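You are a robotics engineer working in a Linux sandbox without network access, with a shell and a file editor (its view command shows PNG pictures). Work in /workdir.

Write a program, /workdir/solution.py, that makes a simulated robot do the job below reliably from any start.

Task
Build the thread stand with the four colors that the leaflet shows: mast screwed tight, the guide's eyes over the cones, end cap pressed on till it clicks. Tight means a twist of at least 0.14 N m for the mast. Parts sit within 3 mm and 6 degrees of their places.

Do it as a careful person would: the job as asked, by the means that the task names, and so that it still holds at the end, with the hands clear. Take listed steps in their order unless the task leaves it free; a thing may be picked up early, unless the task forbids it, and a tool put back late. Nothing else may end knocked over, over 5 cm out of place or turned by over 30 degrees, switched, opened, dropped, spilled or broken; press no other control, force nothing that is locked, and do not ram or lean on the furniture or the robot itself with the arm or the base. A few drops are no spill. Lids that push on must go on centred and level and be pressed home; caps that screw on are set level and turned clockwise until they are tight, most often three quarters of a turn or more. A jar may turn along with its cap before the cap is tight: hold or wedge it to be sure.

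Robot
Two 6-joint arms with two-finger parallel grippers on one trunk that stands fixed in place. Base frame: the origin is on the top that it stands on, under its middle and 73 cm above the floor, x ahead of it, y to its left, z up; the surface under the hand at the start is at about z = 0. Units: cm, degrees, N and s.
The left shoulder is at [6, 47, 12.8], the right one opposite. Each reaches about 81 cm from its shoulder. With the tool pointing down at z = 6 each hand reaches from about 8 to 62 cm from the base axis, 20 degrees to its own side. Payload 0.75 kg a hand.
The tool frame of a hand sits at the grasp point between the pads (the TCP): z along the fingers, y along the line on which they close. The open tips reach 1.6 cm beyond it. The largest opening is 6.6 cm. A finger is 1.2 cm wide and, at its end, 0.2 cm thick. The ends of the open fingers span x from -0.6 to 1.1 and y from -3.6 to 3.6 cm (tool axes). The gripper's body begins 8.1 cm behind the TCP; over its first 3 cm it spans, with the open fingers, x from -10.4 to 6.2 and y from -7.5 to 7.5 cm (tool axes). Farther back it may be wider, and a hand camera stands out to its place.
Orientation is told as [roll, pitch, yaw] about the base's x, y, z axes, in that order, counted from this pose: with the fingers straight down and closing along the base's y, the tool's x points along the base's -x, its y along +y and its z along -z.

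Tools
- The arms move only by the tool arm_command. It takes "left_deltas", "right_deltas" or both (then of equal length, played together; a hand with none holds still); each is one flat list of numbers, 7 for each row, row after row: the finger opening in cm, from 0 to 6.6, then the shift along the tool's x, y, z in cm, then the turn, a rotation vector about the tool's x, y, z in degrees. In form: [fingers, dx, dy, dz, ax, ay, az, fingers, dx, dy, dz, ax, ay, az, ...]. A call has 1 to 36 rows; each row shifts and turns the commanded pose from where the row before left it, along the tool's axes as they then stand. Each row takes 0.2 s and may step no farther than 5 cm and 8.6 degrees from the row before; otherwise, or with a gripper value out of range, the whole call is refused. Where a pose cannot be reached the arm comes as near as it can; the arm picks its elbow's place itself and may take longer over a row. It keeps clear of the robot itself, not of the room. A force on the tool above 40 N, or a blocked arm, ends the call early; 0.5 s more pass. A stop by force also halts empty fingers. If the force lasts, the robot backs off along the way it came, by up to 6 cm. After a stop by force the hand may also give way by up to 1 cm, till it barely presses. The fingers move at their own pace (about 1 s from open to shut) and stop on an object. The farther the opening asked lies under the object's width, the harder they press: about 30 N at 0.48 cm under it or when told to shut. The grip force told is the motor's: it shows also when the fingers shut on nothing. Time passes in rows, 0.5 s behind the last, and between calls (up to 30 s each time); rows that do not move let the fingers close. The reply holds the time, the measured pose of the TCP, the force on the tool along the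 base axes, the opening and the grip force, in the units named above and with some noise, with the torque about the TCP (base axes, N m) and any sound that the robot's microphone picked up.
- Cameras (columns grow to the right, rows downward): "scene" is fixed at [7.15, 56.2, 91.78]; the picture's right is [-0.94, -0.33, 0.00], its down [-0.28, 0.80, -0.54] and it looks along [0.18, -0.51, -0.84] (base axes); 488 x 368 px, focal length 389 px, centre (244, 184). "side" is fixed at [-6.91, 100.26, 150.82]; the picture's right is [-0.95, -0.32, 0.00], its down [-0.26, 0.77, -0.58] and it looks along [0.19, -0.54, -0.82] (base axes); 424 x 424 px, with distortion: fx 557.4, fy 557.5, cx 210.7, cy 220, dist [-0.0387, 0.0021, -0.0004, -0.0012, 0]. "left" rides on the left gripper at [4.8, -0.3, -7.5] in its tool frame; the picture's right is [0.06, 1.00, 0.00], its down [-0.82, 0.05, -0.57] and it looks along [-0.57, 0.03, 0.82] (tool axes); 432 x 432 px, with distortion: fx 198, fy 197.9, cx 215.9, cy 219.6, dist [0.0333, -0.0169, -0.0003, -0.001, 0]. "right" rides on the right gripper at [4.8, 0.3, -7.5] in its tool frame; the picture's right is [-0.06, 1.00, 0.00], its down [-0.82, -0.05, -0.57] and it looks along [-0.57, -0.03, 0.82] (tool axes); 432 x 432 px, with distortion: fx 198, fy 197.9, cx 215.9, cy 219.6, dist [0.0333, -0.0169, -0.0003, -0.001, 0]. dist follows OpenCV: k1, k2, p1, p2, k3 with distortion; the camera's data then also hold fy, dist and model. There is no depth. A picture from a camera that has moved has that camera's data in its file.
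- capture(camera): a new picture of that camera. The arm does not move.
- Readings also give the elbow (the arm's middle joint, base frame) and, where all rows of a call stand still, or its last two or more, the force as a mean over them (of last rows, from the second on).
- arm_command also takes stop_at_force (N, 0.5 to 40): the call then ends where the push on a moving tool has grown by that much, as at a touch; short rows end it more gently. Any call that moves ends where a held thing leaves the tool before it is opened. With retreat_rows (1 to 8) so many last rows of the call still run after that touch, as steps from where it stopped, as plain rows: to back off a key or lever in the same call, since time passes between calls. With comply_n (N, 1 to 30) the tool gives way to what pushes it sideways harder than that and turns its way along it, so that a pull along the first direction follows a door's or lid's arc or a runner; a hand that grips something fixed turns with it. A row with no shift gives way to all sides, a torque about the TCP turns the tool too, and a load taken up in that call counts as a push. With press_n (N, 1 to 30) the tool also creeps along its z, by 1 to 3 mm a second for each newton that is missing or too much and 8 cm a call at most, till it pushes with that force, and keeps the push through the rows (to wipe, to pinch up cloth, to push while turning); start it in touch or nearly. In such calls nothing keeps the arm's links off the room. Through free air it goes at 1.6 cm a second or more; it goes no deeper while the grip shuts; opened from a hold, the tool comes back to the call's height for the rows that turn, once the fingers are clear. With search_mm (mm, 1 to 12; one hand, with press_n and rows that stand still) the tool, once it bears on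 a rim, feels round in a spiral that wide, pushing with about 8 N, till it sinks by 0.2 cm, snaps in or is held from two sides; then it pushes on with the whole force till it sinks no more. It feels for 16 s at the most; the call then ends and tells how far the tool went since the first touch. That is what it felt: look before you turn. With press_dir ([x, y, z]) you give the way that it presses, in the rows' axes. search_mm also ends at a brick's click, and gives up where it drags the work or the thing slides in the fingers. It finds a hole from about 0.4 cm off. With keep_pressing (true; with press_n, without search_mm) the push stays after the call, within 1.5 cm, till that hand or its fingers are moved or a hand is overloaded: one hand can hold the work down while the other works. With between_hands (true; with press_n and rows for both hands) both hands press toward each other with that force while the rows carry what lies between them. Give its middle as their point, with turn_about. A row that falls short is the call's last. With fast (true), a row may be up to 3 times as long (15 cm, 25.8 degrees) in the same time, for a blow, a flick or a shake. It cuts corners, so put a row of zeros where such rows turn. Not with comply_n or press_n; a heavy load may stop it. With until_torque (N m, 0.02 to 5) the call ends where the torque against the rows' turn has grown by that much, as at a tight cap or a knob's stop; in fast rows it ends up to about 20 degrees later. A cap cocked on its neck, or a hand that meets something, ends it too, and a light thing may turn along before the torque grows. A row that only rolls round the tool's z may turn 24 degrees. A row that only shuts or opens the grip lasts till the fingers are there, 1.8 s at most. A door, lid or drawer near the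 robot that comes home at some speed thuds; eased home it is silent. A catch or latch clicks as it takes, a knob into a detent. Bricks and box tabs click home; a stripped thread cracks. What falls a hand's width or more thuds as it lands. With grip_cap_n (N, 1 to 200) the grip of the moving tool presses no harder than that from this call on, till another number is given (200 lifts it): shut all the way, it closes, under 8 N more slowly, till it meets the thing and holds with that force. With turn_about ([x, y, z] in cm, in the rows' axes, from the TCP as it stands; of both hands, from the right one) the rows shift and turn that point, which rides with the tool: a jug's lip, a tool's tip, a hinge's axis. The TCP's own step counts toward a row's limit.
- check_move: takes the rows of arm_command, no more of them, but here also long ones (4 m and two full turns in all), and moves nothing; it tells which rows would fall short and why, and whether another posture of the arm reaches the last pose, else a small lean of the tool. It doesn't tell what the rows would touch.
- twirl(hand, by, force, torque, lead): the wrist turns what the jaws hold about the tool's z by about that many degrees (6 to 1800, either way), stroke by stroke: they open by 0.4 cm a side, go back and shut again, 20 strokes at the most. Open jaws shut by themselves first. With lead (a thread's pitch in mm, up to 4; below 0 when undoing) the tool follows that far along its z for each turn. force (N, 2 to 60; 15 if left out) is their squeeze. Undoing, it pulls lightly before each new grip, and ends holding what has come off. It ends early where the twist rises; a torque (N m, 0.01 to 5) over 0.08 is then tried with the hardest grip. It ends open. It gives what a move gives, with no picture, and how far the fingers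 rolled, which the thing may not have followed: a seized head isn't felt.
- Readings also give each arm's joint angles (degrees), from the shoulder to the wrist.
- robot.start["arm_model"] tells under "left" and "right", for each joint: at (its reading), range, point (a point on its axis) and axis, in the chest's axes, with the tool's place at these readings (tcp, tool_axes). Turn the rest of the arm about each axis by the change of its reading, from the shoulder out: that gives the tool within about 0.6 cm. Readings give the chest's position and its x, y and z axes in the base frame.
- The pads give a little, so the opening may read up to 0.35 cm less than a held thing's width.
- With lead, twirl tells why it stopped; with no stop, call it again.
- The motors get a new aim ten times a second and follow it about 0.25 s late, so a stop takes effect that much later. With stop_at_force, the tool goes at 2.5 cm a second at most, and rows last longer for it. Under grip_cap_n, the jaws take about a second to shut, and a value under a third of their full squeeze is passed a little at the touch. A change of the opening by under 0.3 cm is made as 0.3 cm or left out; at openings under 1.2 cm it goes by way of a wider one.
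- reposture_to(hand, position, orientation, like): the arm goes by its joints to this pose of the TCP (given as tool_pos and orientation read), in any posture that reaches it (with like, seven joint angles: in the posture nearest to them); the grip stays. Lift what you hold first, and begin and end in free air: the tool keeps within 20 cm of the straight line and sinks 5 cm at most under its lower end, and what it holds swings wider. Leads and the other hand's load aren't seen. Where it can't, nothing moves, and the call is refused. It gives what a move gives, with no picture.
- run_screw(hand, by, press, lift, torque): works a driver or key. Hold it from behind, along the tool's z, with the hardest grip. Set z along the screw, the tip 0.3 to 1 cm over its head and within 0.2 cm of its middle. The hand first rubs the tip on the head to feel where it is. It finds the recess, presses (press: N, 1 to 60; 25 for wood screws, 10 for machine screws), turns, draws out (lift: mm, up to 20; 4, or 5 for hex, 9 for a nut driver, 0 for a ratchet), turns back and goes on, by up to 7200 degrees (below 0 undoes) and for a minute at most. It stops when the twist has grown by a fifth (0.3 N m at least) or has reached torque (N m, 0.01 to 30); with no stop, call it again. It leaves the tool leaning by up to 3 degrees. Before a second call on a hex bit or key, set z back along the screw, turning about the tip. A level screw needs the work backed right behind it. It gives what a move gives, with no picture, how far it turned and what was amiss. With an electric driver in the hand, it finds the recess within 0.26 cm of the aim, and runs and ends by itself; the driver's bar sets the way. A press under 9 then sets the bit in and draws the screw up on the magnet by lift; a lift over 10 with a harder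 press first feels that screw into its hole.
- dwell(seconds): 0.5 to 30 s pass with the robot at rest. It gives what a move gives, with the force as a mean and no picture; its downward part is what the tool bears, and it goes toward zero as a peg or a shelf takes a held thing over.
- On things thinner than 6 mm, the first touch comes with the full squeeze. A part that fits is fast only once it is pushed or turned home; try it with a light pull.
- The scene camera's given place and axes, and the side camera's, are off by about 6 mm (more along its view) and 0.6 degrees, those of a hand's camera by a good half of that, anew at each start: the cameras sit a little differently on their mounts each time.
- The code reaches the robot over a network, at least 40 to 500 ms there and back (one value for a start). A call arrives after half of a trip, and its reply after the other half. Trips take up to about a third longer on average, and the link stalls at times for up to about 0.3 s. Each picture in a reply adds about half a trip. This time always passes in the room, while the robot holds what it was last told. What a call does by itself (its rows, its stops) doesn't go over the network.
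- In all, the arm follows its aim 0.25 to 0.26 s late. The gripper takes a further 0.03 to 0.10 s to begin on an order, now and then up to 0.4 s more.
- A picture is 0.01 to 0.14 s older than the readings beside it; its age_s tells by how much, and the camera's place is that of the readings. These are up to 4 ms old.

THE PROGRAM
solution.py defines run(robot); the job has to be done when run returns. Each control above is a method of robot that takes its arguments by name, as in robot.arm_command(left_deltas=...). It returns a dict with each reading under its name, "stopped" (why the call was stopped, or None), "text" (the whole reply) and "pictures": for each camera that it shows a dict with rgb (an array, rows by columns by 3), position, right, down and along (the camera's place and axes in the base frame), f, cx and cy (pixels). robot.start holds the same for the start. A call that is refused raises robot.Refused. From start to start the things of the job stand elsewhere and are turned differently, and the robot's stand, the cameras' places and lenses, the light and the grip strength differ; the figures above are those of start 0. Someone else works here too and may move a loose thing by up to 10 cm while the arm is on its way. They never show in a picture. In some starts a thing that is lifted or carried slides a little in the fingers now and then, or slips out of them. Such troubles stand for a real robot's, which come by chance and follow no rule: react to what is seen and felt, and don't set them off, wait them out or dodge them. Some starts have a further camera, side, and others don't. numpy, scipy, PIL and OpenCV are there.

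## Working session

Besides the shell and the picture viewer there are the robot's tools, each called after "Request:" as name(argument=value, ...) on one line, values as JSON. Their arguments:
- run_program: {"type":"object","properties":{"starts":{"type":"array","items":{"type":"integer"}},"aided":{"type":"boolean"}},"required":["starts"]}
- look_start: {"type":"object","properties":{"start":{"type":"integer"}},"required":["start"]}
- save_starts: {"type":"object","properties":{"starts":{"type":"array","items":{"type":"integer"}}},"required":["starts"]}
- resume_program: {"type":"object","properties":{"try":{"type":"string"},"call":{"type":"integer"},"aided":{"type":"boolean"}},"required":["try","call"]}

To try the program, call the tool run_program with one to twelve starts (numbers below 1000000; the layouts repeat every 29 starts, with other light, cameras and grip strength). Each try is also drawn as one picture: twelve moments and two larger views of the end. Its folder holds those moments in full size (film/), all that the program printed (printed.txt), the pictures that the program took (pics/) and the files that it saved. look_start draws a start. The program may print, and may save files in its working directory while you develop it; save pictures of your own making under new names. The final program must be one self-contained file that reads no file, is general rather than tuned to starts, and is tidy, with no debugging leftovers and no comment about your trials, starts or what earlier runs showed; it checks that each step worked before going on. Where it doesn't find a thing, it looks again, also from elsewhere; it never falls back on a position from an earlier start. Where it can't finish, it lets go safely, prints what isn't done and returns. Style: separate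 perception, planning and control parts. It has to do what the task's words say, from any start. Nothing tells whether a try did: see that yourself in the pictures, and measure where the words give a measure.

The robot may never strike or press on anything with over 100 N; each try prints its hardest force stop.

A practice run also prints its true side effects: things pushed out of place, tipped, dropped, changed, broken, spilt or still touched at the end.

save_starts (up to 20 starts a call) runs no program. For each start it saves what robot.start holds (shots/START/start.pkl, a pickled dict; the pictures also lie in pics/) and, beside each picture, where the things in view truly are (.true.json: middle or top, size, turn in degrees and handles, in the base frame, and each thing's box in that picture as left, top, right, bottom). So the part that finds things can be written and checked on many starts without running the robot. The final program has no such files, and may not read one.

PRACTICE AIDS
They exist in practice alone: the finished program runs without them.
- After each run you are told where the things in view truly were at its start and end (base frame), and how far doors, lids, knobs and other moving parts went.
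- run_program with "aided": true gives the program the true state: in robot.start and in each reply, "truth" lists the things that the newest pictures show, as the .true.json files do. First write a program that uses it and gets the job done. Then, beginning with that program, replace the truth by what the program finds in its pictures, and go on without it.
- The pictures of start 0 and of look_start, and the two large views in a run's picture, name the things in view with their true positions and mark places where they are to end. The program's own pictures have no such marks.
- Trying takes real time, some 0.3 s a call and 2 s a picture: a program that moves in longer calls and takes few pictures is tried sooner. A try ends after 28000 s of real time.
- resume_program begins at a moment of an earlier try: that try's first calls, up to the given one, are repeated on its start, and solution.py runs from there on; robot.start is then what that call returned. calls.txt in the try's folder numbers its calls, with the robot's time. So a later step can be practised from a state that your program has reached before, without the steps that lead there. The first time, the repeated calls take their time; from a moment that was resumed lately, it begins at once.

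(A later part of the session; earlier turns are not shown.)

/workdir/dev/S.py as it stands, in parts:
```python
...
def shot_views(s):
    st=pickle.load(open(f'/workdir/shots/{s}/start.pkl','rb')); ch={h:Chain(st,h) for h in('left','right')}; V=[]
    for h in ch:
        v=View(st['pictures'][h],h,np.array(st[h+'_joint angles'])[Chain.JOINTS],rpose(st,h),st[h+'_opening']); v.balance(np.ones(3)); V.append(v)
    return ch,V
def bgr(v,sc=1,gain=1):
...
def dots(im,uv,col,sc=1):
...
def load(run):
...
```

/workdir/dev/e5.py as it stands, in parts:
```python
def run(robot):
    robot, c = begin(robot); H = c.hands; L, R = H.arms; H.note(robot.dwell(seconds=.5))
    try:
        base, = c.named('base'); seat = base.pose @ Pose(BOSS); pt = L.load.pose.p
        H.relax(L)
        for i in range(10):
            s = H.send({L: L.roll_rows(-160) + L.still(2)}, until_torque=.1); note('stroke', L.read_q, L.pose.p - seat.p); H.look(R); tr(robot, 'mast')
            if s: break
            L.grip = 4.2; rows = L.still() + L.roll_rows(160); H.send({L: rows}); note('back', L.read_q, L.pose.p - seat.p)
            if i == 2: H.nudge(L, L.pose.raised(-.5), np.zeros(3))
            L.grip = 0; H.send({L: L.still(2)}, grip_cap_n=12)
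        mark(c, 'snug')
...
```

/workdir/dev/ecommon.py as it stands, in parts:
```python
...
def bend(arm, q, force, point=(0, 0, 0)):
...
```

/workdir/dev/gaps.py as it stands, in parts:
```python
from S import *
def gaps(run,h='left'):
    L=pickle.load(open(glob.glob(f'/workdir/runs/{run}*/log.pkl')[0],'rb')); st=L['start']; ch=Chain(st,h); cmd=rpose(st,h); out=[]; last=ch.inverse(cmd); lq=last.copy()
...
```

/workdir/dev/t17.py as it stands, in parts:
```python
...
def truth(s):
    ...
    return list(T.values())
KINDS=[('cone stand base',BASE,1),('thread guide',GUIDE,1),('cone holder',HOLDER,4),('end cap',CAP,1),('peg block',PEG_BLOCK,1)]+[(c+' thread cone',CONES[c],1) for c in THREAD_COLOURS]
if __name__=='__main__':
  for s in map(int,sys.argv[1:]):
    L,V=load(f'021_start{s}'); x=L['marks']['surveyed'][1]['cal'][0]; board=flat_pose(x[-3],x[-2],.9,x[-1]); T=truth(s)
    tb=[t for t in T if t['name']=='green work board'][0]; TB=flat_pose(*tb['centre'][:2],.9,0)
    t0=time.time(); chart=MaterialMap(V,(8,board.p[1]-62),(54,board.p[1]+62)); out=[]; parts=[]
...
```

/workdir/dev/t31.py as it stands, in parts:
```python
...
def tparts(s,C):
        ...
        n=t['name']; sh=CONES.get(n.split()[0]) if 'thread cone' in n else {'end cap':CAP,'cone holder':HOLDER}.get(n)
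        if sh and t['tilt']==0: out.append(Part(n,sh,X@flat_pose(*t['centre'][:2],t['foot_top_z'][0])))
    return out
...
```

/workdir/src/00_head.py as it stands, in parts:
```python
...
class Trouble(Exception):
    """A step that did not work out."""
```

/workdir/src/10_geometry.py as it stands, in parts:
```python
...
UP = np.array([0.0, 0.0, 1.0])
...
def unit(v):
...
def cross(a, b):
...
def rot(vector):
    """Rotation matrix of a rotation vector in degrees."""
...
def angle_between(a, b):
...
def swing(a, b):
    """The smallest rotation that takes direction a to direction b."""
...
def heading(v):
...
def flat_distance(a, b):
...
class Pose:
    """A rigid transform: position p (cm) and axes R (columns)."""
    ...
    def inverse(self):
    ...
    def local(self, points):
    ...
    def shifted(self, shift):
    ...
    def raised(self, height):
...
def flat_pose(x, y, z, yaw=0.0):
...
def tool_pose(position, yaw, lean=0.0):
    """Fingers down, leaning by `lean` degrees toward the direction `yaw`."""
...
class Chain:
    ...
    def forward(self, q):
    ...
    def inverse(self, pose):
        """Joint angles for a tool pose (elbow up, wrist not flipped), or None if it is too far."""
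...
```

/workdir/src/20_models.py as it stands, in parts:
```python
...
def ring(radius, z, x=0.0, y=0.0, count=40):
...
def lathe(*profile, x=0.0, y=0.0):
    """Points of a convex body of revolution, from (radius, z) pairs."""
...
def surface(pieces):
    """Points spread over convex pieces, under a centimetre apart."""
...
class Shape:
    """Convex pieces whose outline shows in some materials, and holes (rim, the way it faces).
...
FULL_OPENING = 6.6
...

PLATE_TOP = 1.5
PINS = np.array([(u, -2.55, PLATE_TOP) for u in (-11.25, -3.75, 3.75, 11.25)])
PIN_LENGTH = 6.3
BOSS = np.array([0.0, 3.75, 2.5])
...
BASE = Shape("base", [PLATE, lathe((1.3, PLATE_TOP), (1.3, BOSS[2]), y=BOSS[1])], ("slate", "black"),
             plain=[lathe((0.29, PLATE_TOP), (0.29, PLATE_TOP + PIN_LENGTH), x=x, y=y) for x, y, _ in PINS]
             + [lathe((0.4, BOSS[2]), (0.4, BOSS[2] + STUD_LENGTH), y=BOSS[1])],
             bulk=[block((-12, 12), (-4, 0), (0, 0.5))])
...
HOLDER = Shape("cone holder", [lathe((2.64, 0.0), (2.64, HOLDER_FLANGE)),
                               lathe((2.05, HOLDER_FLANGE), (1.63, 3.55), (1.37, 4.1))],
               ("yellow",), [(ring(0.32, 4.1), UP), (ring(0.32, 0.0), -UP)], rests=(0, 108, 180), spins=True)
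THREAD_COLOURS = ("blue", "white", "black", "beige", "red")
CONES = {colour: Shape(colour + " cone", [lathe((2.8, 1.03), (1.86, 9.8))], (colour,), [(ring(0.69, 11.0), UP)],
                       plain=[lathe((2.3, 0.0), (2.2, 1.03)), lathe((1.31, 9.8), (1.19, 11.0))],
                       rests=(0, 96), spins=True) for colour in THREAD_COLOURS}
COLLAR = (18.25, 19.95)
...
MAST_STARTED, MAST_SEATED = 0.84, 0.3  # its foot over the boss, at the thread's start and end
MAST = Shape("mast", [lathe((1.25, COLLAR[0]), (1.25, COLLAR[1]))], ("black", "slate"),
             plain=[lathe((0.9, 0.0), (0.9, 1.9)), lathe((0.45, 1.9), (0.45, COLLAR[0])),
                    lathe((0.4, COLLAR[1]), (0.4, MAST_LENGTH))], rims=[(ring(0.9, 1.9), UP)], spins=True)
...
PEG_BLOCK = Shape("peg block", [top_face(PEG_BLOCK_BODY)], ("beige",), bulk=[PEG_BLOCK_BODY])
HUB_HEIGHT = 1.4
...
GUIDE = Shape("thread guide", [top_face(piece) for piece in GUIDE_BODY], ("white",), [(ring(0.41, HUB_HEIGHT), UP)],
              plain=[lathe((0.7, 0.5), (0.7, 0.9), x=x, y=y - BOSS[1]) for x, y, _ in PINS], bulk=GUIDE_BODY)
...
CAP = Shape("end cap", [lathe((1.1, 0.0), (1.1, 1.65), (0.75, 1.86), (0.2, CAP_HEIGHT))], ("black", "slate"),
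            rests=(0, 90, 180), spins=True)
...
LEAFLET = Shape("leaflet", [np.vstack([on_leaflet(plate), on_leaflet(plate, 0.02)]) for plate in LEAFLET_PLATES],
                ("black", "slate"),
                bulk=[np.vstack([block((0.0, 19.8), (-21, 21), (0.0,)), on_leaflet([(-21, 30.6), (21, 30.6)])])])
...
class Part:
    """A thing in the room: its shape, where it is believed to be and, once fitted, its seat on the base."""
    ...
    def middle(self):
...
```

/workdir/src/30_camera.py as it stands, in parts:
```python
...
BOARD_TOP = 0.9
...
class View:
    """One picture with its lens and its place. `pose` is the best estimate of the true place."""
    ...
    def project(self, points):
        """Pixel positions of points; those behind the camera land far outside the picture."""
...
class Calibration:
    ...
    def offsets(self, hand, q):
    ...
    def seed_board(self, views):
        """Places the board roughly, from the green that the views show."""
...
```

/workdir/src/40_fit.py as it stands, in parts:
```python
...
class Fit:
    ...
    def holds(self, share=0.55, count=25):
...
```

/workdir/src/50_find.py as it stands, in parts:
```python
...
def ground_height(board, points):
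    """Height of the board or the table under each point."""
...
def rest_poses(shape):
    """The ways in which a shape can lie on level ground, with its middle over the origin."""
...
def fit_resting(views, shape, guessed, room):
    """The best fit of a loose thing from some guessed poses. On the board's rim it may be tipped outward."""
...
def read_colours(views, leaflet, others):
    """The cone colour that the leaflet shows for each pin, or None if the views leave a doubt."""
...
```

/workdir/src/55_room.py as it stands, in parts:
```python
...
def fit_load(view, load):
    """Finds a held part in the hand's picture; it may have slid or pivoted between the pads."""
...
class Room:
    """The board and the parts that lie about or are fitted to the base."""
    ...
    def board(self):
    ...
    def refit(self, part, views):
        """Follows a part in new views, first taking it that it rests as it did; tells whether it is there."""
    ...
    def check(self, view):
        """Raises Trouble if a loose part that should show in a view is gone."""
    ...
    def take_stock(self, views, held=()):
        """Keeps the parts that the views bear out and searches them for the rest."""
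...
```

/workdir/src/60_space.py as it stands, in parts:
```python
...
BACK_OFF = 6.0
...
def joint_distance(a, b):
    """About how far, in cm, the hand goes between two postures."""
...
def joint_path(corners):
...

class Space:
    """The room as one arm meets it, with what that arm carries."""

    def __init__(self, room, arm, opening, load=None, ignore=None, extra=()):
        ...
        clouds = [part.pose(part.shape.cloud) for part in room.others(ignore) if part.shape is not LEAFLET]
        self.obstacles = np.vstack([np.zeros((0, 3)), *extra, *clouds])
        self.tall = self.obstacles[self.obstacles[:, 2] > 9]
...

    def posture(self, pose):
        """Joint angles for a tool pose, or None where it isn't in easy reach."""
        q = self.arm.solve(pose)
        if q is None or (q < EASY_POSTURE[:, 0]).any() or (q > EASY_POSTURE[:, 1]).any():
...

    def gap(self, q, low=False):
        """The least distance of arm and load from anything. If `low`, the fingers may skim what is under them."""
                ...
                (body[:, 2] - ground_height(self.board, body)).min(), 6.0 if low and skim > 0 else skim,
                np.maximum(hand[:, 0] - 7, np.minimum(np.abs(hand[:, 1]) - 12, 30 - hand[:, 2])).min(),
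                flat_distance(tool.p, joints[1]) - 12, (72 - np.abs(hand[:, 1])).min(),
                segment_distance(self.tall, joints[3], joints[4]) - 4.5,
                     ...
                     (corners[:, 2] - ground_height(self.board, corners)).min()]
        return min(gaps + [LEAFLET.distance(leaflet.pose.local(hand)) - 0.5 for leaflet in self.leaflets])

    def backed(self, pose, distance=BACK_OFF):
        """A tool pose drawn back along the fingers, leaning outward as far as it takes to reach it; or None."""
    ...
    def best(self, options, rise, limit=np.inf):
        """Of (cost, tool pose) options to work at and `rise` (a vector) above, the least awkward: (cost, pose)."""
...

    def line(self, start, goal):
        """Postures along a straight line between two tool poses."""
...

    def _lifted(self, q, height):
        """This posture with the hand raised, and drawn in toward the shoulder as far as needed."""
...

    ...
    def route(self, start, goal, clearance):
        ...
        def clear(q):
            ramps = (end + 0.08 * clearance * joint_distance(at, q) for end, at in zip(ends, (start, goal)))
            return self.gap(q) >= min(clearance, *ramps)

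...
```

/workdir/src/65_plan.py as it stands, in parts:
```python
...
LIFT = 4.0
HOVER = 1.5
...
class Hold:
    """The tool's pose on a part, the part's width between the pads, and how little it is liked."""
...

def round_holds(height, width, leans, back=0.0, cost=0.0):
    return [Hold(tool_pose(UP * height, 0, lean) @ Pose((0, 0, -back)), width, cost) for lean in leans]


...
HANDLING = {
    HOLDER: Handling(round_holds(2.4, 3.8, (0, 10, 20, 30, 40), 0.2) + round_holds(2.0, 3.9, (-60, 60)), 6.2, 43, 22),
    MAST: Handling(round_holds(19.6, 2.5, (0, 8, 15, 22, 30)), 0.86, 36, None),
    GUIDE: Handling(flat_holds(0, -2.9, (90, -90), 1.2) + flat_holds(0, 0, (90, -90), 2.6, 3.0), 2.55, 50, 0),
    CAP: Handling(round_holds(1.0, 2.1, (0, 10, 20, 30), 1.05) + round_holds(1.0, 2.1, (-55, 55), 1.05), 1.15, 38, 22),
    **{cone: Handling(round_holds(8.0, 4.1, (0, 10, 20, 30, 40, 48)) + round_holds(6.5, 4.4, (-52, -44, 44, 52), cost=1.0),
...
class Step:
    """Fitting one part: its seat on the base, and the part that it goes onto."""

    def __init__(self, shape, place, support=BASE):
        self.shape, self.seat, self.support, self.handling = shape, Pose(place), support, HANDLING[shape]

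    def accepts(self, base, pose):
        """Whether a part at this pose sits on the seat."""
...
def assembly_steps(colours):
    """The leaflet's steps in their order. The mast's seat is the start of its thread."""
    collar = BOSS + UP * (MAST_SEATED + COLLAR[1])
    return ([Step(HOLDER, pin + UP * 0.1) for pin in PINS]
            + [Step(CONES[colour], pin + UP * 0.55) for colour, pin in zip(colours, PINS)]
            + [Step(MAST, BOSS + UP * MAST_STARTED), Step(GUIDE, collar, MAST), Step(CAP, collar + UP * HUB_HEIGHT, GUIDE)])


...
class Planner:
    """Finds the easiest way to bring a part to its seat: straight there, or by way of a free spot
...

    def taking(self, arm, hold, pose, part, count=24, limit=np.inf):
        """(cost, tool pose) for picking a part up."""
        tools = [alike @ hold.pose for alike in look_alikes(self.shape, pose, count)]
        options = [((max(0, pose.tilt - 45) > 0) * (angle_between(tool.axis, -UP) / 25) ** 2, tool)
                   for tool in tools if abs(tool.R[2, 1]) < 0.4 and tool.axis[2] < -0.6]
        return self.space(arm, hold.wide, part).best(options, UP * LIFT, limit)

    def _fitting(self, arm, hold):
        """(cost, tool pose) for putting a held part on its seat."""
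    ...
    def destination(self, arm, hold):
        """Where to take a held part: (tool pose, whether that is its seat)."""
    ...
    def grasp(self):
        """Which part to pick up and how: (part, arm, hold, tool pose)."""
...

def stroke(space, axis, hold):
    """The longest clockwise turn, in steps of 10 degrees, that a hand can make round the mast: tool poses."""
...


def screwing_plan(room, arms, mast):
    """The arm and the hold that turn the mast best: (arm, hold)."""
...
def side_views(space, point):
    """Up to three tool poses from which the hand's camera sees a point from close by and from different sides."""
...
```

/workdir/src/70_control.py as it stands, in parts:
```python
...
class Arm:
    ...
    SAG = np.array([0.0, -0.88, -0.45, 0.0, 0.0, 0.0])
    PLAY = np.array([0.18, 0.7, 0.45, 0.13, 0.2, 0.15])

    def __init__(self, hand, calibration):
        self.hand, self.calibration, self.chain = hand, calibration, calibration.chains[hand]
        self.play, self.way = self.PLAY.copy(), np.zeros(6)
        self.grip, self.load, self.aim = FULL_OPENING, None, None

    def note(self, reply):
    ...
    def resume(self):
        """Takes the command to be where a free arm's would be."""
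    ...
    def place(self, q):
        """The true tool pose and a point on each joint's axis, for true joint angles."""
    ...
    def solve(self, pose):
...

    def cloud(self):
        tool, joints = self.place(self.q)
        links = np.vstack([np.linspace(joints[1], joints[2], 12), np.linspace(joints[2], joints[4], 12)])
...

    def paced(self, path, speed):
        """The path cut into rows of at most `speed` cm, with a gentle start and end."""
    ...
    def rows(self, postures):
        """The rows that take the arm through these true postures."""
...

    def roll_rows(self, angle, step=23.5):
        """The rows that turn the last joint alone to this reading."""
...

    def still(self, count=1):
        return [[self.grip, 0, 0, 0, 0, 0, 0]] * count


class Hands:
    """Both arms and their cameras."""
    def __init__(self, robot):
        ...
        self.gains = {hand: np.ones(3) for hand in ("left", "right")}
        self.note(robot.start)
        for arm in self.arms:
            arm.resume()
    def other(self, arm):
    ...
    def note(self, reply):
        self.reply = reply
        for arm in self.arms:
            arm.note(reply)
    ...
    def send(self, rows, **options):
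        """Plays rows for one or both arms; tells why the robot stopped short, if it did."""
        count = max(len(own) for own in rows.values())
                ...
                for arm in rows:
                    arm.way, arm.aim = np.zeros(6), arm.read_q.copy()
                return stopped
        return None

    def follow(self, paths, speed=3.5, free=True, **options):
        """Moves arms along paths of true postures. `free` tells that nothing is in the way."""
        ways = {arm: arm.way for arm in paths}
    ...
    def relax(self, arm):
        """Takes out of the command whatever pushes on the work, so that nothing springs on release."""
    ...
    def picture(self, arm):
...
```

```bash
cd /workdir && python3 - <<'E'
p='src/70_control.py'; s=open(p).read()
s=s.replace('''    PLAY = np.array([0.18, 0.7, 0.45, 0.13, 0.2, 0.15])
''','''    PLAY = np.array([0.18, 0.7, 0.45, 0.13, 0.2, 0.15])
    STIFFNESS = np.array([43.0, 265.0, 227.0, 10.4, 37.0, 10.4])  # N m a radian
''')
s=s.replace("self.grip, self.load, self.aim = FULL_OPENING, None, None","self.grip, self.load, self.width, self.aim = FULL_OPENING, None, None, None")
s=s.replace('''    def cloud(self):
        tool, joints = self.place(self.q)''','''    def bend(self, q, force):
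        """How far the joints' command must lie beyond a posture for the tool to push with a force."""
        tool, axes, joints = self.chain.forward(q)
        return np.degrees(cross(axes, tool.p - joints) @ force / 100 / self.STIFFNESS)

    def cloud(self):
        tool, joints = self.place(self.q)''')
a=s.index("    def roll_rows"); b=s.index("    def still")
s=s[:a]+s[b:]
s=s.replace('''        self.note(robot.start)
        for arm''','''        self.heard = ""
        self.note(robot.start)
        for arm''')
s=s.replace('''        self.reply = reply
        for arm in self.arms:''','''        self.heard += str(reply.get("heard") or "")
        for arm in self.arms:''')
s=s.replace('''        """Plays rows for one or both arms; tells why the robot stopped short, if it did."""''','''        """Plays rows for one or both arms; tells whether they ended at the torque asked for."""''')
s=s.replace('''                    arm.way, arm.aim = np.zeros(6), arm.read_q.copy()
                return stopped
        return None
''','''                    arm.way, arm.aim = np.zeros(6), arm.read_q.copy()
                if "until_torque" in options and "torque" in stopped:
                    return True
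                raise Trouble(stopped)
        return False
''')
open(p,'w').write(s)
E
cat > src/80_worker.py <<'E'
# ======================================================================================
# Control: looking, picking and placing
# ======================================================================================
# Tool poses (x, y, z, yaw, lean) of the left hand, mirrored for the right one, that overlook the table.
INNER_SURVEY = [(27, 17, 30, -35, 0), (31, 19, 30, -80, -12), (30, 24, 30, 100, 0)]
OUTER_SURVEY = [(26, 20, 30, 10, 15), (35, 30, 30, -20, -7), (36, 38, 31, 80, -5), (30, 47, 31, 30, -10),
                (38, 50, 30, -70, 12)]
PARKING = [(25, 36, 33, -20, 0), (24, 28, 35, -35, 0), (30, 44, 35, -10, 0), (32, 32, 38, -25, 0)]
TCP = np.zeros(3)


def mirrored(arm, spot, shift=TCP):
    x, y, z, yaw, lean = spot
    side = 1 if arm.hand == "left" else -1
    return tool_pose(np.array([x, side * y, z]) + shift, side * yaw, lean)


class Worker:
    """Single moves of the hands among the parts."""

    def __init__(self, robot):
        self.hands = Hands(robot)
        self.arms, self.room = self.hands.arms, Room(self.hands.calibration)

    def space(self, arm):
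        return Space(self.room, arm, max(arm.grip, arm.opening), arm.load, extra=[self.hands.other(arm).cloud()])

    def travel(self, arm, pose):
        space, goal = self.space(arm), arm.solve(pose)
        if goal is not None and space.gap(goal, low=True) > 0.3:
            for clearance, speed in ((3.5, 3.6), (1.5, 2.2)):
                path = space.route(arm.q, goal, clearance)
                if path is not None:
                    self.hands.follow({arm: path}, speed)
                    return
        raise Trouble(f"there is no free way for the {arm.hand} hand")

    def slide(self, arm, *poses, speed=2.0, free=True):
        """Moves along straight lines."""
        path = [arm.line(start, goal) for start, goal in zip((arm.pose,) + poses, poses)]
        self.hands.follow({arm: np.vstack(path)}, speed, free)

    def settle(self, arm, pose, point, tolerance):
        """Brings a point of the tool to where a pose has it, within a tolerance sideways."""
        for _ in range(5):
            miss = pose(point) - arm.pose(point)
            if np.hypot(*miss[:2]) < tolerance and abs(miss[2]) < 0.2:
                return
            self.hands.nudge(arm, pose, point)

    def park(self, arm):
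        spots, space = [mirrored(arm, spot) for spot in PARKING], self.space(arm)
        if min(np.linalg.norm(arm.pose.p - spot.p) for spot in spots) > 2:
            self.travel(arm, max(spots, key=lambda spot: min(space.gap(arm.solve(spot)), 4.0)))

    def back_off(self, arm):
        space = self.space(arm)
        pose = space.backed(arm.pose) or space.backed(arm.pose, BACK_OFF / 2)
        if pose:
            self.slide(arm, pose, speed=1.6, free=False)
            arm.resume()

    def look(self, arm):
        view = self.hands.look(arm)
        if arm.load:
            fit_load(view, arm.load)
        self.room.check(view)
        return view

    def sweep(self, arms, spots, shift, take):
        """Pictures from survey poses, which lie above everything on the table."""
        views = []
        for spot in spots:
            self.hands.follow({arm: joint_path([arm.q, arm.solve(mirrored(arm, spot, shift))]) for arm in arms}, 4.2)
            views += [take(arm) for arm in arms]
        return views

    def first_survey(self):
        """Looks over the table, calibrates the arms on the board and finds the parts."""
        hands, calibration = self.hands, self.hands.calibration
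        views = [hands.picture(arm) for arm in self.arms]
        lifted = {arm: arm.pose.shifted(4 * unit((arm.chain.shoulder - arm.pose.p) * [1, 1, 0])) for arm in self.arms}
        hands.follow({arm: arm.line(arm.pose, pose.raised(30 - pose.p[2])) for arm, pose in lifted.items()})
        for shift in ((0, 0, 0), (2, 0, 2), (-2, 0, 1)):
            views += self.sweep(self.arms, INNER_SURVEY, np.array(shift), hands.picture)
            calibration.seed_board(views)
            views += self.sweep(self.arms, OUTER_SURVEY, shift + self.board_shift(), hands.picture)
            if calibration.solve(views) > 0.9:
                self.room.take_stock(views)
                return views
        raise Trouble("the arms can't be calibrated on the board")

    def board_shift(self):
        return np.array([0.0, np.clip(self.room.board.p[1], -10, 10), 0.0])

    def survey(self, turn):
        """Looks over the table again with the empty hands, from other places for each turn."""
        arms = [arm for arm in self.arms if not arm.load]
        shift = np.array([(0, 0, 2), (3, 0, 2), (-2, 0, 3)][turn % 3])
        for arm in sorted(self.arms, key=lambda arm: abs(arm.pose.p[1])):
            self.park(arm)
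        for arm in arms:
            arm.grip = FULL_OPENING
            self.travel(arm, mirrored(arm, INNER_SURVEY[0], shift))
        views = self.sweep(arms, INNER_SURVEY, shift, self.hands.look)
        views += self.sweep(arms, OUTER_SURVEY, shift + self.board_shift(), self.hands.look)
        self.room.take_stock(views, [arm.load.shape for arm in self.arms if arm.load])
        return views

    def inspect(self, part):
        """Tells from close by, and from several sides, how a small part lies."""
        arm = min(self.arms, key=lambda arm: flat_distance(arm.chain.shoulder, part.middle))
        self.park(self.hands.other(arm))
        arm.grip, views = FULL_OPENING, []
        for pose in side_views(self.space(arm), part.middle):
            self.travel(arm, pose)
            views.append(self.look(arm))
        floor = np.r_[part.middle[:2], ground_height(self.room.board, part.middle)]
        self.room.parts.remove(part)
        fit = fit_resting(views, part.shape, [part.pose] + [pose.shifted(floor) for pose in rest_poses(part.shape)], self.room)
        if not fit.holds():
            raise Trouble(f"the {part.shape.name} is not where it was")
        part.pose = fit.pose
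        self.room.parts.append(part)

    def pick(self, part, arm, hold, tool, lift):
        """Picks a part up, unless a last look shows that it has to be planned anew."""
        self.park(self.hands.other(arm))
        arm.grip, before = hold.wide, part.pose
        self.travel(arm, self.space(arm).backed(tool))
        if not self.room.refit(part, [self.look(arm)]):
            raise Trouble(f"the {part.shape.name} is not where it was")
        planned, tool = tool, part.pose @ before.inverse() @ tool
        if np.linalg.norm(tool.p - planned.p) > 1.0:
            return
        self.slide(arm, tool @ Pose((0, 0, -0.5)))
        self.settle(arm, tool, TCP, 0.1)
        self.hands.set_grip(arm, 0)
        if abs(arm.opening - hold.width) > 0.7:
            raise Trouble(f"the fingers did not close on the {part.shape.name} as they should")
        self.take_over(arm, part)
        self.slide(arm, arm.pose.shifted(lift), speed=1.2)
        self.look(arm)

    def take_over(self, arm, part):
        self.room.parts.remove(part)
        arm.load, arm.width = Part(part.shape, arm.pose.inverse() @ part.pose), arm.opening

    def release(self, arm, pose):
        """Lets go of the load, which should come to rest at a pose, and sees where it is."""
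        part = Part(arm.load.shape, pose)
        self.hands.relax(arm)
        arm.load = None
        self.room.parts.append(part)
        self.hands.set_grip(arm, arm.width + 1.5)
        arm.resume()
        self.back_off(arm)
        view = self.look(arm)
        if not self.room.refit(part, [view]):
            raise Trouble(f"the {part.shape.name} is not where it was put")
        return view

    def put_down(self, arm, tool):
        self.travel(arm, tool.raised(LIFT))
        self.look(arm)
        shape, pose = arm.load.shape, tool @ arm.load.pose
        tool = tool.raised(BOARD_TOP - pose(shape.corners)[:, 2].min())
        self.slide(arm, tool.raised(0.6))
        self.slide(arm, tool.raised(-0.35), speed=0.5, free=False)
        pose = arm.pose @ arm.load.pose
        self.release(arm, flat_pose(*pose.p[:2], BOARD_TOP, pose.yaw))

    def recover(self):
        """After trouble: forgets a load that is gone, opens empty hands and draws them clear."""
        self.hands.send({arm: arm.still() for arm in self.arms}, grip_cap_n=200)
        for arm in self.arms:
            if arm.load and arm.opening < arm.width - 0.8:
                arm.load = None
            if not arm.load and arm.grip == 0:
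                self.hands.relax(arm)
                self.hands.set_grip(arm, arm.opening + 2)
            if arm.load and self.space(arm).gap(arm.q) < 1:
                self.slide(arm, arm.pose.raised(HANDLING[arm.load.shape].entry + 1), speed=1.2, free=False)
            elif not arm.load and self.space(arm).gap(arm.q) < 2.5:
                self.back_off(arm)
            arm.resume()
E
cat > src/85_job.py <<'E'
# ======================================================================================
# Control: the assembly
# ======================================================================================
SEARCH = np.vstack([np.zeros((1, 3)), ring(0.2, 0.0, count=6)[[0, 3, 1, 4, 2, 5]], ring(0.42, 0.0, count=8)])
PEEKS = [(0, 0, 0), (0, 2.5, 0), (0, -2.5, 0), (2.5, 0, 0), (-2.5, 0, 0)]
TIGHT = 0.27  # N m as read at the wrist, with its friction; the mast needs 0.14


class Assembler(Worker):
    """Fits the parts to the base."""

    def aim(self, arm, step):
        """Looks at the load and at what it goes onto: its pose on the seat, as this arm reckons places."""
        room, hover = self.room, arm.pose
        for peek in PEEKS:
            pose = hover.shifted(hover.R @ peek * [1, 1, 0])
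            if any(peek):
                if self.space(arm).posture(pose) is None:
                    continue
                self.slide(arm, pose)
            view, support = self.look(arm), room.one(step.support)
            if step.support is not BASE:
                room.refit(room.one(BASE), [view])
            if room.refit(support, [view]):
                break
        else:
            raise Trouble(f"the {step.support.name} is not where it was")
        seat = Pose(support.pose(step.on_support), room.one(BASE).pose.R)
        seat, held = arm.pose @ view.tool.inverse() @ seat, arm.pose @ arm.load.pose
        return Pose(seat.p, swing(held.axis, seat.axis) @ held.R) if step.shape.spins else seat

    def thread(self, arm, seat, entry):
        """Lowers the load over its pin as long as it follows the command; tells whether it went down."""
        tool, foot, up = seat @ arm.load.pose.inverse(), arm.load.pose.p, seat.axis
        self.slide(arm, tool.shifted(up * (entry + 1.1)), speed=1.5)
        self.settle(arm, tool.shifted(up * (entry + 0.4)), foot, 0.04 if arm.load.shape not in CONES.values() else 0.2)
        for height, speed, lag in ((entry - 0.9, 0.5, 0.78), (entry - 1.35, 0.5, 1.02), (-0.3, 1.0, 1.2)):
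            if height < -0.3 or entry > 1.35 or lag < 1.2:
                self.slide(arm, tool.shifted(up * height), speed=speed, free=False)
                if (arm.pose(foot) - seat.p) @ up - height > lag:
                    return False
        return True

    def press(self, arm, down):
        """Presses the load home with a growing force; tells whether it clicked."""
        q = arm.q
        for force in range(3, 34, 3):
            if self.clicked():
                break
            self.hands.send({arm: arm.rows([q + arm.bend(q, down * force)]) + arm.still(2)})
        return self.clicked()

    def clicked(self):
        return "snap" in self.hands.heard or "click" in self.hands.heard

    def insert(self, arm, step, tool):
        """Puts the load on its seat, feeling round for the pin if it misses."""
        entry, up = step.handling.entry, self.room.one(BASE).pose.axis
        high = tool.shifted(up * (entry + 2 * HOVER))
        self.travel(arm, high if self.space(arm).posture(high) is not None else tool.shifted(up * (entry + HOVER)))
        self.hands.heard = ""
        for offset in SEARCH:
            seat = self.aim(arm, step).shifted(offset)
            if self.thread(arm, seat, entry) and (step.shape is not CAP or self.press(arm, -up)):
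                break
            self.slide(arm, (seat @ arm.load.pose.inverse()).shifted(up * (entry + HOVER)), speed=1.0, free=False)
            arm.resume()
        else:
            raise Trouble(f"the {step.shape.name} does not go onto its pin")
        base = self.room.one(BASE)
        view = self.release(arm, Pose(self.room.one(step.support).pose(step.on_support), seat.R))
        self.room.refit(base, [view])

    def seated(self, step):
        """Whether the step's part is on its seat; from then on it moves with the base."""
        base = self.room.one(BASE).pose
        for part in self.room.all(step.shape):
            if step.accepts(base, part.pose):
                part.seat = base.inverse() @ part.pose
                return True
        return False

    def fit(self, step):
        """Brings a part to its seat, from wherever it lies or is held."""
        for _ in range(6):
            if self.seated(step):
                return
            if not any(arm.load for arm in self.arms):
                if step.shape is CAP:
                    self.inspect(self.room.one(CAP))
                planner = Planner(self.room, self.arms, step)
                part, *how = planner.grasp()
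                self.pick(part, *how, planner.lift(part.pose))
            for arm in [arm for arm in self.arms if arm.load]:
                self.park(self.hands.other(arm))
                tool, final = Planner(self.room, self.arms, step).destination(arm, held(arm.load, arm.width))
                if final:
                    self.insert(arm, step, tool)
                else:
                    self.put_down(arm, tool)
        raise Trouble(f"the {step.shape.name} does not sit right")

    def tighten(self, arm, path):
        """Turns on in small steps with the hardest grip; tells whether the mast got tight."""
        twists = []
        for q in joint_steps(path, 2)[1:]:
            self.hands.send({arm: arm.rows([q]) + arm.still(2)})
            twists.append(-arm.torque @ arm.pose.axis)
            if twists[-1] >= TIGHT or sum(twist > 0.7 * TIGHT for twist in twists) >= 4:
                return True
            if len(twists) >= 8 and max(twists[-3:]) < 0.1:
                break
        return False

    def screw(self):
        """Turns the mast home stroke by stroke with a light grip, then tight with a hard one."""
        room, hands = self.room, self.hands
        mast, base = room.one(MAST), room.one(BASE)
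        arm, hold = screwing_plan(room, self.arms, mast)
        self.park(hands.other(arm))
        arm.grip, space = hold.wide, Space(room, arm, hold.wide, ignore=mast)
        tools = stroke(space, mast.pose, hold.pose)
        self.travel(arm, space.backed(tools[len(tools) // 2]))
        view = self.look(arm)
        if not (room.refit(base, [view]) and room.refit(mast, [view])):
            raise Trouble("the mast is not where it was")
        axis = arm.pose @ view.tool.inverse() @ thread_axis(base.pose, mast.pose)
        tools = stroke(space, axis, hold.pose)
        path = np.array([arm.solve(tool) for tool in tools])
        at, turned, snug = len(tools) // 2, 0, False
        self.slide(arm, tools[at])
        while True:
            hands.follow({arm: np.vstack([arm.q, path[at::-1]])}, 4.2)
            self.settle(arm, tools[0], TCP, 0.08)
            hands.set_grip(arm, 0, grip_cap_n=200 if snug else 12)
            if abs(arm.opening - hold.width) > 0.7:
                raise Trouble("the fingers did not close on the mast as they should")
            own = path - path[0] + arm.q
            tight = snug and self.tighten(arm, own)
            snug = snug ^ (not tight) if snug else hands.follow({arm: own}, 4.2, free=False, until_torque=0.1)
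            at = int(joint_distance(path, arm.q).argmin())
            turned += 10 * at
            hands.relax(arm)
            hands.set_grip(arm, hold.wide, grip_cap_n=200)
            arm.resume()
            if tight or turned > 9 * 360:
                break
        self.back_off(arm)
        room.place(mast, base.pose @ Pose(BOSS + UP * MAST_SEATED))
        view = self.look(arm)
        if not (room.refit(base, [view]) and room.refit(mast, [view]) and tight):
            raise Trouble("the mast does not get tight")

    def do(self, step):
        self.fit(step)
        if step.shape is MAST:
            self.screw()

    def read_leaflet(self):
        """Surveys the table until all parts are found and the leaflet's colours are plain."""
        views = self.first_survey()
        for turn in range(1, 5):
            leaflets = self.room.all(LEAFLET)
            colours = read_colours(views, leaflets[0].pose, self.room.parts) if leaflets else None
            if colours and (turn > 2 or all(len(self.room.all(shape)) >= count for shape, count in INVENTORY.items())):
                return colours
            views = views + self.survey(turn)
        raise Trouble("the leaflet can't be read")

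    def persist(self, step, troubles):
        """Does a step; after trouble it looks over the table and takes the step up from what it sees."""
        for attempt in range(6):
            try:
                if attempt:
                    self.recover()
                    self.survey(attempt - 1)
                return self.do(step)
            except troubles as trouble:
                print(f"{step.shape.name}: {trouble}")
        raise Trouble(f"gave up on the {step.shape.name}")

    def clear_hands(self):
        """Sets down what is still held and parks both arms."""
        self.recover()
        for arm in sorted(self.arms, key=lambda arm: abs(arm.pose.p[1])):
            self.park(arm)
E
cat > src/90_run.py <<'E'
def run(robot):
    assembler, troubles = Assembler(robot), (Trouble, robot.Refused)
    steps = None
    try:
        colours = assembler.read_leaflet()
        print("The leaflet shows:", ", ".join(colours))
        steps = assembly_steps(colours)
        while steps:
            assembler.persist(steps[0], troubles)
            steps.pop(0)
        print("The thread stand is built.")
    except troubles as trouble:
        left = "the whole stand" if steps is None else ", ".join(step.shape.name for step in steps)
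        print(f"Stopped: {trouble}. Not done: {left}.")
    try:
        assembler.clear_hands()
    except troubles as trouble:
        print(f"The hands are not parked: {trouble}.")
E
python3 - <<'E'
p='/workdir/src/60_space.py'; s=open(p).read()
a=s.index("    def line(self"); b=s.index("    def _lifted")
line=s[a:b].replace("self.arm.solve","self.solve")
s=s[:a]+s[b:]
s=s.replace('''class Space:''','''def joint_steps(path, parts):
    """A path with each of its steps cut into parts."""
    return np.vstack([np.linspace(a, b, parts, endpoint=False) for a, b in zip(path, path[1:])])


class Space:''')
open(p,'w').write(s)
p='/workdir/src/70_control.py'; s=open(p).read()
s=s.replace("    def bend(self",line+"    def bend(self")
open(p,'w').write(s)
p='/workdir/src/65_plan.py'; s=open(p).read()
s=s.replace('''def round_holds''','''def held(load, width):
    """The hold that the hand has on its load."""
    pose = load.pose.inverse()
    return Hold(flat_pose(0, 0, 0, 90 - heading(pose.R[:, 1])) @ pose if load.shape.spins else pose, width)


def round_holds''')
s=s.replace('''    def __init__(self, shape, place, support=BASE):
        self.shape, self.seat, self.support, self.handling = shape, Pose(place), support, HANDLING[shape]
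''','''    def __init__(self, shape, on_support, support=BASE, support_seat=(0, 0, 0)):
        self.shape, self.on_support, self.support = shape, on_support, support
        self.seat, self.handling = Pose(on_support + support_seat), HANDLING[shape]
''')
s=s.replace('''    collar = BOSS + UP * (MAST_SEATED + COLLAR[1])
''','''    mast = BOSS + UP * MAST_SEATED
''')
s=s.replace('''            + [Step(MAST, BOSS + UP * MAST_STARTED), Step(GUIDE, collar, MAST), Step(CAP, collar + UP * HUB_HEIGHT, GUIDE)])''','''            + [Step(MAST, BOSS + UP * MAST_STARTED), Step(GUIDE, UP * COLLAR[1], MAST, mast),
               Step(CAP, UP * HUB_HEIGHT, GUIDE, mast + UP * COLLAR[1])])''')
s=s.replace('''    def taking(self''','''    def lift(self, pose):
        """The shift that frees a part, also from its pin."""
        on_pin = np.hypot(*self.seat.local(pose.p)[:2]) < 2 and self.seat.local(pose.p)[2] > -1
        return self.seat.axis * (self.step.handling.entry + HOVER) if on_pin else UP * LIFT

    def taking(self''')
s=s.replace("best(options, UP * LIFT, limit)\n\n    def _fitting","best(options, self.lift(pose), limit)\n\n    def _fitting")
s=s.replace("((max(0, pose.tilt - 45) > 0) *","((pose.tilt > 45) *")
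s=s.replace('''def stroke(''','''def thread_axis(base, mast):
    """The frame that the mast turns in, from where its collar is seen, half way down the thread."""
    collar = base.local(mast(UP * np.mean(COLLAR)))
    return base @ Pose((*collar[:2], BOSS[2] + (MAST_STARTED + MAST_SEATED) / 2))


def stroke(''')
open(p,'w').write(s)
E
cat > dev/dry.py <<'E'
"""Kinematic dry run of the planning on all layouts."""
from t17 import *
import traceback
KN={'cone stand base':BASE,'cone holder':HOLDER,'mast':MAST,'peg block':PEG_BLOCK,'end cap':CAP,'thread guide':GUIDE,'leaflet':LEAFLET,**{c+' thread cone':CONES[c] for c in THREAD_COLOURS}}
def parts_of(s):
    T=truth(s); out=[]; tb=[t for t in T if t['name']=='green work board'][0]
    for t in T:
        sh=KN.get(t['name'])
        if sh is None: continue
        x,y,z=t['centre']; z0=t['foot_top_z'][0]; tilt=t.get('tilt',0)
        if sh is LEAFLET: p=flat_pose(x,y,0,t['yaw']+90)@Pose((-9.9,0,0))
        elif sh is BASE:
            p=flat_pose(x,y,.9,t['yaw']); p=p.turned([0,-tilt,0],np.array([21,y,.9])); p=p.shifted(np.r_[(np.array([x,y,z])-p(sh.middle))[:2],0])
        elif sh is GUIDE: p=flat_pose(x,y,z0,t['yaw'])@Pose((0,2.85,0))
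        elif sh is PEG_BLOCK: p=flat_pose(x,y,z0,t['yaw'])
        elif tilt>45:
            p=Pose(R=rot(UP*(t['yaw']+AZ))@rot([0,tilt,0])); g=.9*(abs(y-tb['centre'][1])<45 and abs(x-34.5)<13.5); p=p.shifted(np.array([x,y,0])-p(sh.middle)*[1,1,0]); p=p.raised(g-p(sh.corners)[:,2].min())
        elif tilt>0:
            p=Pose(R=rot([-tilt*np.sign(y),0,0])); p=p.shifted(np.array([x,y,z])-p(sh.middle))
        else: p=flat_pose(x,y,z0)
        out.append(Part(sh,p))
    return tb['centre'],out
class Robot: pass
class DryHands(Hands):
    def send(self,rows,**o): return False
    def follow(self,paths,speed=3.5,free=True,**o):
        for a,p in paths.items():
            self.rows+=len(a.paced(p,speed))+3; a.read_q=p[-1]-self.calibration.offsets(a.hand,p[-1]); a.opening=a.grip or a.opening
            if a.load and a.load.shape in(MAST,GUIDE):
                t=max((a.place(q)[0]@a.load.pose).tilt for q in p)
                if t>15: log.append('tilt%d'%t)
        if 'until_torque' in o: self.turn+=1; return self.turn>2
    def nudge(self,a,pose,*k): self.follow({a:np.array([a.q,a.solve(pose)])})
    def set_grip(self,a,o,**k): a.grip=o; a.opening=o or self.w
class V: pass
class Dry(Assembler):
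    def look(self,a): v=V(); v.tool=a.pose; return v
    def pick(self,part,arm,hold,tool,lift):
        self.hands.w=hold.width; log.append('%s%d'%(arm.hand[0].upper(),hold.lean)+('h' if part.shape is GUIDE and hold.width>2 else 'b' if part.shape is GUIDE and hold.width<1 else '')); super().pick(part,arm,hold,tool,lift)
    def insert(self,arm,step,tool):
        q=arm.solve(tool.raised(step.handling.entry+HOVER)); c=Planner(self.room,self.arms,step).fitting(arm,held(arm.load,arm.width))[0]
        if c>6: log.append('(c%d e%d)'%(c,q[2]))
        super().insert(arm,step,tool)
    def put_down(self,arm,tool): log.append('>(%d,%d)'%tuple(tool.p[:2])); super().put_down(arm,tool)
    def press(self,*a): return True
    def tighten(self,arm,path): log.append('screw %s%d/%d'%(arm.hand[0].upper(),angle_between(arm.pose.axis,-self.room.one(BASE).pose.axis),10*len(path))); return True
    def inspect(self,part):
        arm=min(self.arms,key=lambda arm:flat_distance(arm.chain.shoulder,part.middle)); self.park(self.hands.other(arm)); arm.grip=6.6
        P=side_views(self.space(arm),part.middle); log.append('i%d'%len(P))
        for p in P: self.travel(arm,p)
    def screw(self): self.hands.w=2.5; super().screw()
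Room.refit=lambda *a:True
_route=Space.route
def route(self,a,b,c):
    r=_route(self,a,b,c)
    if r is None: log.append('!%.0f'%c)
    return r
Space.route=route
AZ=0
if __name__=='__main__':
  for s in [int(a) for a in sys.argv[1:]] or [s for s in range(29) if s!=22]:
    r=Robot(); r.start=pickle.load(open(f'/workdir/shots/{s}/start.pkl','rb')); log=[]; t0=time.time()
    d=Dry(r); H=d.hands; H.__class__=DryHands; H.rows=0; H.turn=0; b,d.room.parts=parts_of(s); H.calibration.x[-3:]=b[0],b[1],0
    for a in d.arms: a.read_q=a.solve(mirrored(a,OUTER_SURVEY[-1],d.board_shift()))
    try:
        for st in assembly_steps(['blue','white','black','beige']):
            log.append('|'+{HOLDER:'',MAST:'M ',GUIDE:'G ',CAP:'C '}.get(st.shape,'c')); d.do(st)
        d.clear_hands()
    except Trouble as e: log.append('TROUBLE '+str(e))
    print(s,'%.0fs/%.0fs'%(time.time()-t0,H.rows*.2),''.join(l if l[0] in '|>' or l[0] in 'LR' else ' '+l for l in log),flush=True)
E
python3 dev/dry.py 9 0 3
```

```text
9 16s/329s |L0|L0 !4|L0 !4|L10 !4|cR0 !4>(25,-13)L20|cR20|cR10|cR0|M L8 !4 screw L0/330|G L0 !4|C  i3L10
0 22s/207s |L10|L0 !4|L0 !4|L10 !4|cR0 !4|cR0 !4|cR10 !4|cR10>(34,1)L0|M L29 !4 (c7 e51) !4 !2 TROUBLE there is no free way for the left hand
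3 18s/352s |L0|L0 !4|L0 !4|L20 !4|cR20 !4|cR0 !4|cR52>(33,-34)R0|cR0|M L22 !4 !4 screw R0/330|G R0>(40,-28)R20h (c6 e29)|C  i3L29
```

```bash
cd /workdir && python3 - <<'E'
p='/workdir/src/60_space.py'; s=open(p).read()
s=s.replace("end + 0.08 * clearance * joint_distance(at, q) for","end + 0.1 * clearance * max(0, joint_distance(at, q) - 5) for")
open(p,'w').write(s)
E
cat > dev/dbg.py <<'E'
import dry; from dry import *
import inspect,textwrap
src=textwrap.dedent(inspect.getsource(Space.gap)).replace('return min(gaps','return np.array(gaps').replace('def gap','def gaps'); exec(src); Space.gaps=gaps
def route(self,a,b,c):
    r=dry._route(self,a,b,c)
    if r is None:
        print('FAIL',c,self.arm.hand,self.load and self.load.shape.name)
        for q in (a,b): print('   ',self.arm.place(q)[0].p,q.round(0),self.gaps(q).round(1))
    return r
src=open('dev/dry.py').read().split("if __name__=='__main__':")[1]
Space.route=route; dry.log=log=[]
exec(textwrap.dedent(src).replace('log=[];','log.clear();'))
E
python3 dev/dbg.py 9 0
```

```text
FAIL 3.5 left thread guide
    [43.15  7.01  6.75] [47. 43. 54.  0. 83. 47.] [ 2.9  6.  12.8  4.2 29.9 42.6 57.5  2.4  4.2 16.1  3.5  4.   4.2]
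    [30.67  7.01 29.55] [ 58.  31.  32.   0. 118.  58.] [ 6.   2.1 35.6 27.  17.4 35.  57.5 16.9 17.9 21.6  1.5 26.8  5.5]
9 13s/321s |L0|L0|L0|L10|cR0>(25,-13)L20|cR20|cR10|cR0|M L8 screw L0/330|G L0|C  i3L10
FAIL 3.5 left cone holder
    [25.96 32.8   7.49] [ 43. -15. 138. -12.  55.  80.] [ 2.6  4.  12.4  4.9 10.4 12.5 31.7  6.6  9.8 17.4  3.4  4.   5.5]
    [18.15 15.28 14.02] [ 72.  -8. 118.  -6.  59.  -1.] [ 6.   3.9 19.3 12.1  2.9 22.  48.2 18.9 19.4 16.7  3.  10.8  5.5]
FAIL 3.5 right white cone
    [ 25.98 -19.51  12.89] [ 54.  -0. 110.   0.  71.   9.] [ 6.   3.9 19.  10.4 11.2 22.  44.7 17.7 21.2 16.9  3.1  4.   5.5]
    [22.68  1.13 19.93] [73. 31. 50. -6. 97. -3.] [ 6.   5.1 26.1 17.2  6.3 38.9 60.  20.6 21.6 15.5  2.4 10.8  5.5]
FAIL 3.5 right black cone
    [ 25.97 -37.5   12.88] [ 25. -30. 138.   1.  62.  -6.] [ 6.   3.9 18.7 10.3 10.4 10.1 25.2 18.5 26.  22.   3.3  4.   5.5]
    [20.12  8.18 19.66] [78. 40. 36. -6. 93.  1.] [ 6.   5.7 25.  17.3  3.2 45.  54.5 19.7 20.4 16.9  2.4 10.9  5.5]
0 17s/211s |L10|L0|L0|L10|cR0|cR0|cR10|cR10>(34,1)L0|M L29 (c7 e51) TROUBLE there is no free way for the left hand
```

```bash
cd /workdir && python3 - <<'E'
import sys; sys.path.insert(0,'dev')
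from S import *
st=pickle.load(open('shots/0/start.pkl','rb')); ims=[]
for c in ('scene','side'):
    v=View(st['pictures'][c],c,None,None,None); v.colour=v.rgb; im=bgr(v,2,1.5)
    dots(im,v.project(surface([lathe((2.2,0),(2.2,60))])[::7]),(0,0,255),2); dots(im,v.project(lathe((6,0),(6,4))),(0,255,0),2)
    u=(v.project(np.array([0,0,20.]))*2).astype(int); im=cv2.copyMakeBorder(im,300,300,300,300,0)[u[1]+50:u[1]+550,u[0]+50:u[0]+550]; ims.append(im)
cv2.imwrite('v/m.png',np.hstack(ims))
E
```

```text
(no output)
```

View /workdir/v/m.png

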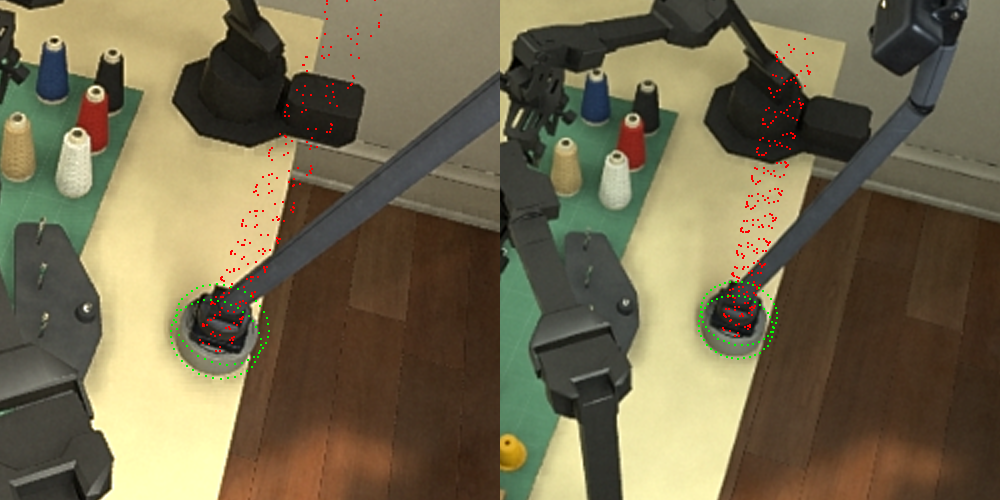

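```bash
cd /workdir && python3 - <<'E'
p='/workdir/src/60_space.py'; s=open(p).read()
s=s.replace("""                np.maximum(hand[:, 0] - 7, np.minimum(np.abs(hand[:, 1]) - 12, 30 - hand[:, 2])).min(),
""","")
s=s.replace("np.vstack([np.zeros((0, 3)), *extra, *clouds])","np.vstack([TRUNK.cloud[::3], *extra, *clouds])")
open(p,'w').write(s)
p='/workdir/src/20_models.py'; s=open(p).read()
s=s.replace('''
PLATE_TOP = 1.5''','''TRUNK = Shape("trunk", [lathe((6.0, 0.0), (6.0, 4.0)), lathe((4.0, 4.0), (3.0, 13.0), (1.0, 40.0))])

PLATE_TOP = 1.5''',1)
open(p,'w').write(s)
E
(python3 dev/dry.py 0 1 2 4 5 6 7 8 10 11 12 13 14 > v/a.txt 2>&1 &  python3 dev/dry.py 15 16 17 18 19 20 21 23 24 25 26 27 28 > v/b.txt 2>&1; wait); cat v/a.txt v/b.txt
```

```text
0 20s/327s |L10|L0|L0|L10|cR0|cR0|cR10|cR10>(34,1)L0|M L0 !4 screw L0/330|G L10|C  i3L0
1 22s/350s |L10|L0|L0|L0|cR0|cR0|cR20|cR0>(34,-2)L10|M L0 screw L0/330|G R0>(37,0)L0 !4|C  i3L20
2 13s/326s |L0|L0|L0|L0|cR0>(25,-8)L10|cR29|cR20|cR10|M L0 screw L0/330|G L10|C  i3L0
4 16s/313s |L0|L0|L10|L20|cR20|cR10|cR0|cR0|M L8 screw L0/330|G L10>(40,14)L29 (c8 e30)|C  i3L20
5 19s/321s |L20|L0|L10|L10|cR0|cR0|cR20|cR29 (c9 e31)|M L0 screw L0/330|G L10>(34,31)L20|C  i3L10
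6 15s/331s |L0|L0|L0|L0|cR29|cR10|cR52>(33,-30)R0|cR0|M L8 screw R0/330|G L10|C  i3L10
7 28s/327s |L20|L0|L0|L0|cR0|cR0|cR10|cR20|M L8 !4 screw R0/330|G L29h (c6 e35)|C  i3L20
8 18s/303s |L0|L0|L0|L10|cR40 (c8 e32)|cR20|cR10|cR0|M L8 screw L0/330|G L0 !4|C  i3L10
10 20s/324s |L20|L0|L0|L10|cR0|cR0|cR10|cR20|M L8 !4 screw R0/330|G L20 (c6 e27)|C  i3L10
11 28s/336s |L20|L0|L0|L10|cR0|cR0|cR10|cR0>(40,-14)L40 (c8 e112)|M L0 screw L0/330|G L0>(34,31)L10|C  i3L10
12 15s/279s |L0|L0|L0|L20|cR29|cR10|cR0|cR0|M L14 screw L11/140|G L0>(40,26)L29 (c6 e42)|C  i3L20
13 18s/164s |L10|L0|L0|L20|cR52>(30,-33)R0|cR0|cR20|c TROUBLE there is no beige cone that can be brought to its seat
14 9s/124s |L20|L0|L0|L0|cR0|cR0|c TROUBLE there is no black cone that can be brought to its seat
15 15s/328s |L0|L0|L0|L10 !4|cR0>(28,0)L0|cR29|cR10|cR0|M L0 screw L0/330|G L0|C  i3L0
16 13s/260s |L0|L0|L0|L20|cR29|cR10|cR0|cR0|M L14 screw L11/140|G L0>(40,26)L29 (c6 e42)|C  i3 TROUBLE there is no end cap that can be brought to its seat
17 13s/310s |L10|L0|L0|L0|cR0|cR0|cR0|cR20|M L0 screw L0/330|G R20|C  i3L0
18 13s/279s |L0|L0|L0|L20|cR29|cR10|cR0|cR0|M L14 screw L11/140|G L0>(40,26)L29 (c6 e42)|C  i3L20
19 17s/303s |L10|L0|L0|L0|cR0|cR0|cR10|cR29 (c8 e33) !4|M L0 screw L0/330|G L10|C  i3L10
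20 13s/284s |L0|L0|L0|L20|cR29|cR10|cR0|cR0|M L14 screw L11/140|G L0>(40,26)L29 (c6 e42)|C  i3L20
21 14s/300s |L0|L0|L10|L29 (c7 e47)|cR20|cR0|cR0|cR0|M L22 screw R7/150|G R0>(40,-31)R20|C  i3L29
23 18s/334s |L0|L0|L0|L10|cR10|cL20|cR0>(25,-8)L10|cL29|M L0 screw L0/330|G L0|C  i3L0
24 18s/303s |L0|L0|L0|L20|cR29|cR10|cR0|cR0|M L14 screw L11/140|G R10>(37,-17)R40 (c13 e30) tilt18|C  i3L20
25 18s/289s |L0|L0|L10|L29 (c7 e47)|cR20|cR0|cR0|cR0|M L22 screw R7/150|G R0>(40,-27)R20|C  i3L29
26 25s/322s |L0|L0|L0|L10|cR0|cR10|cR29 (c7 e49)|cR10>(25,-9)L20|M L0 !4 screw L0/330|G L0|C  i3L0
27 18s/280s |L0|L0|L0|L20|cR29|cR10|cR0|cR0|M L14 screw L11/140|G L0 !4>(40,26)L29 (c6 e42)|C  i3L20
28 17s/285s |L0|L0|L0|L20|cR29|cR10|cR0|cR0|M L14 screw L11/140|G L0 !4>(40,26)L29 (c6 e42)|C  i3L20
```

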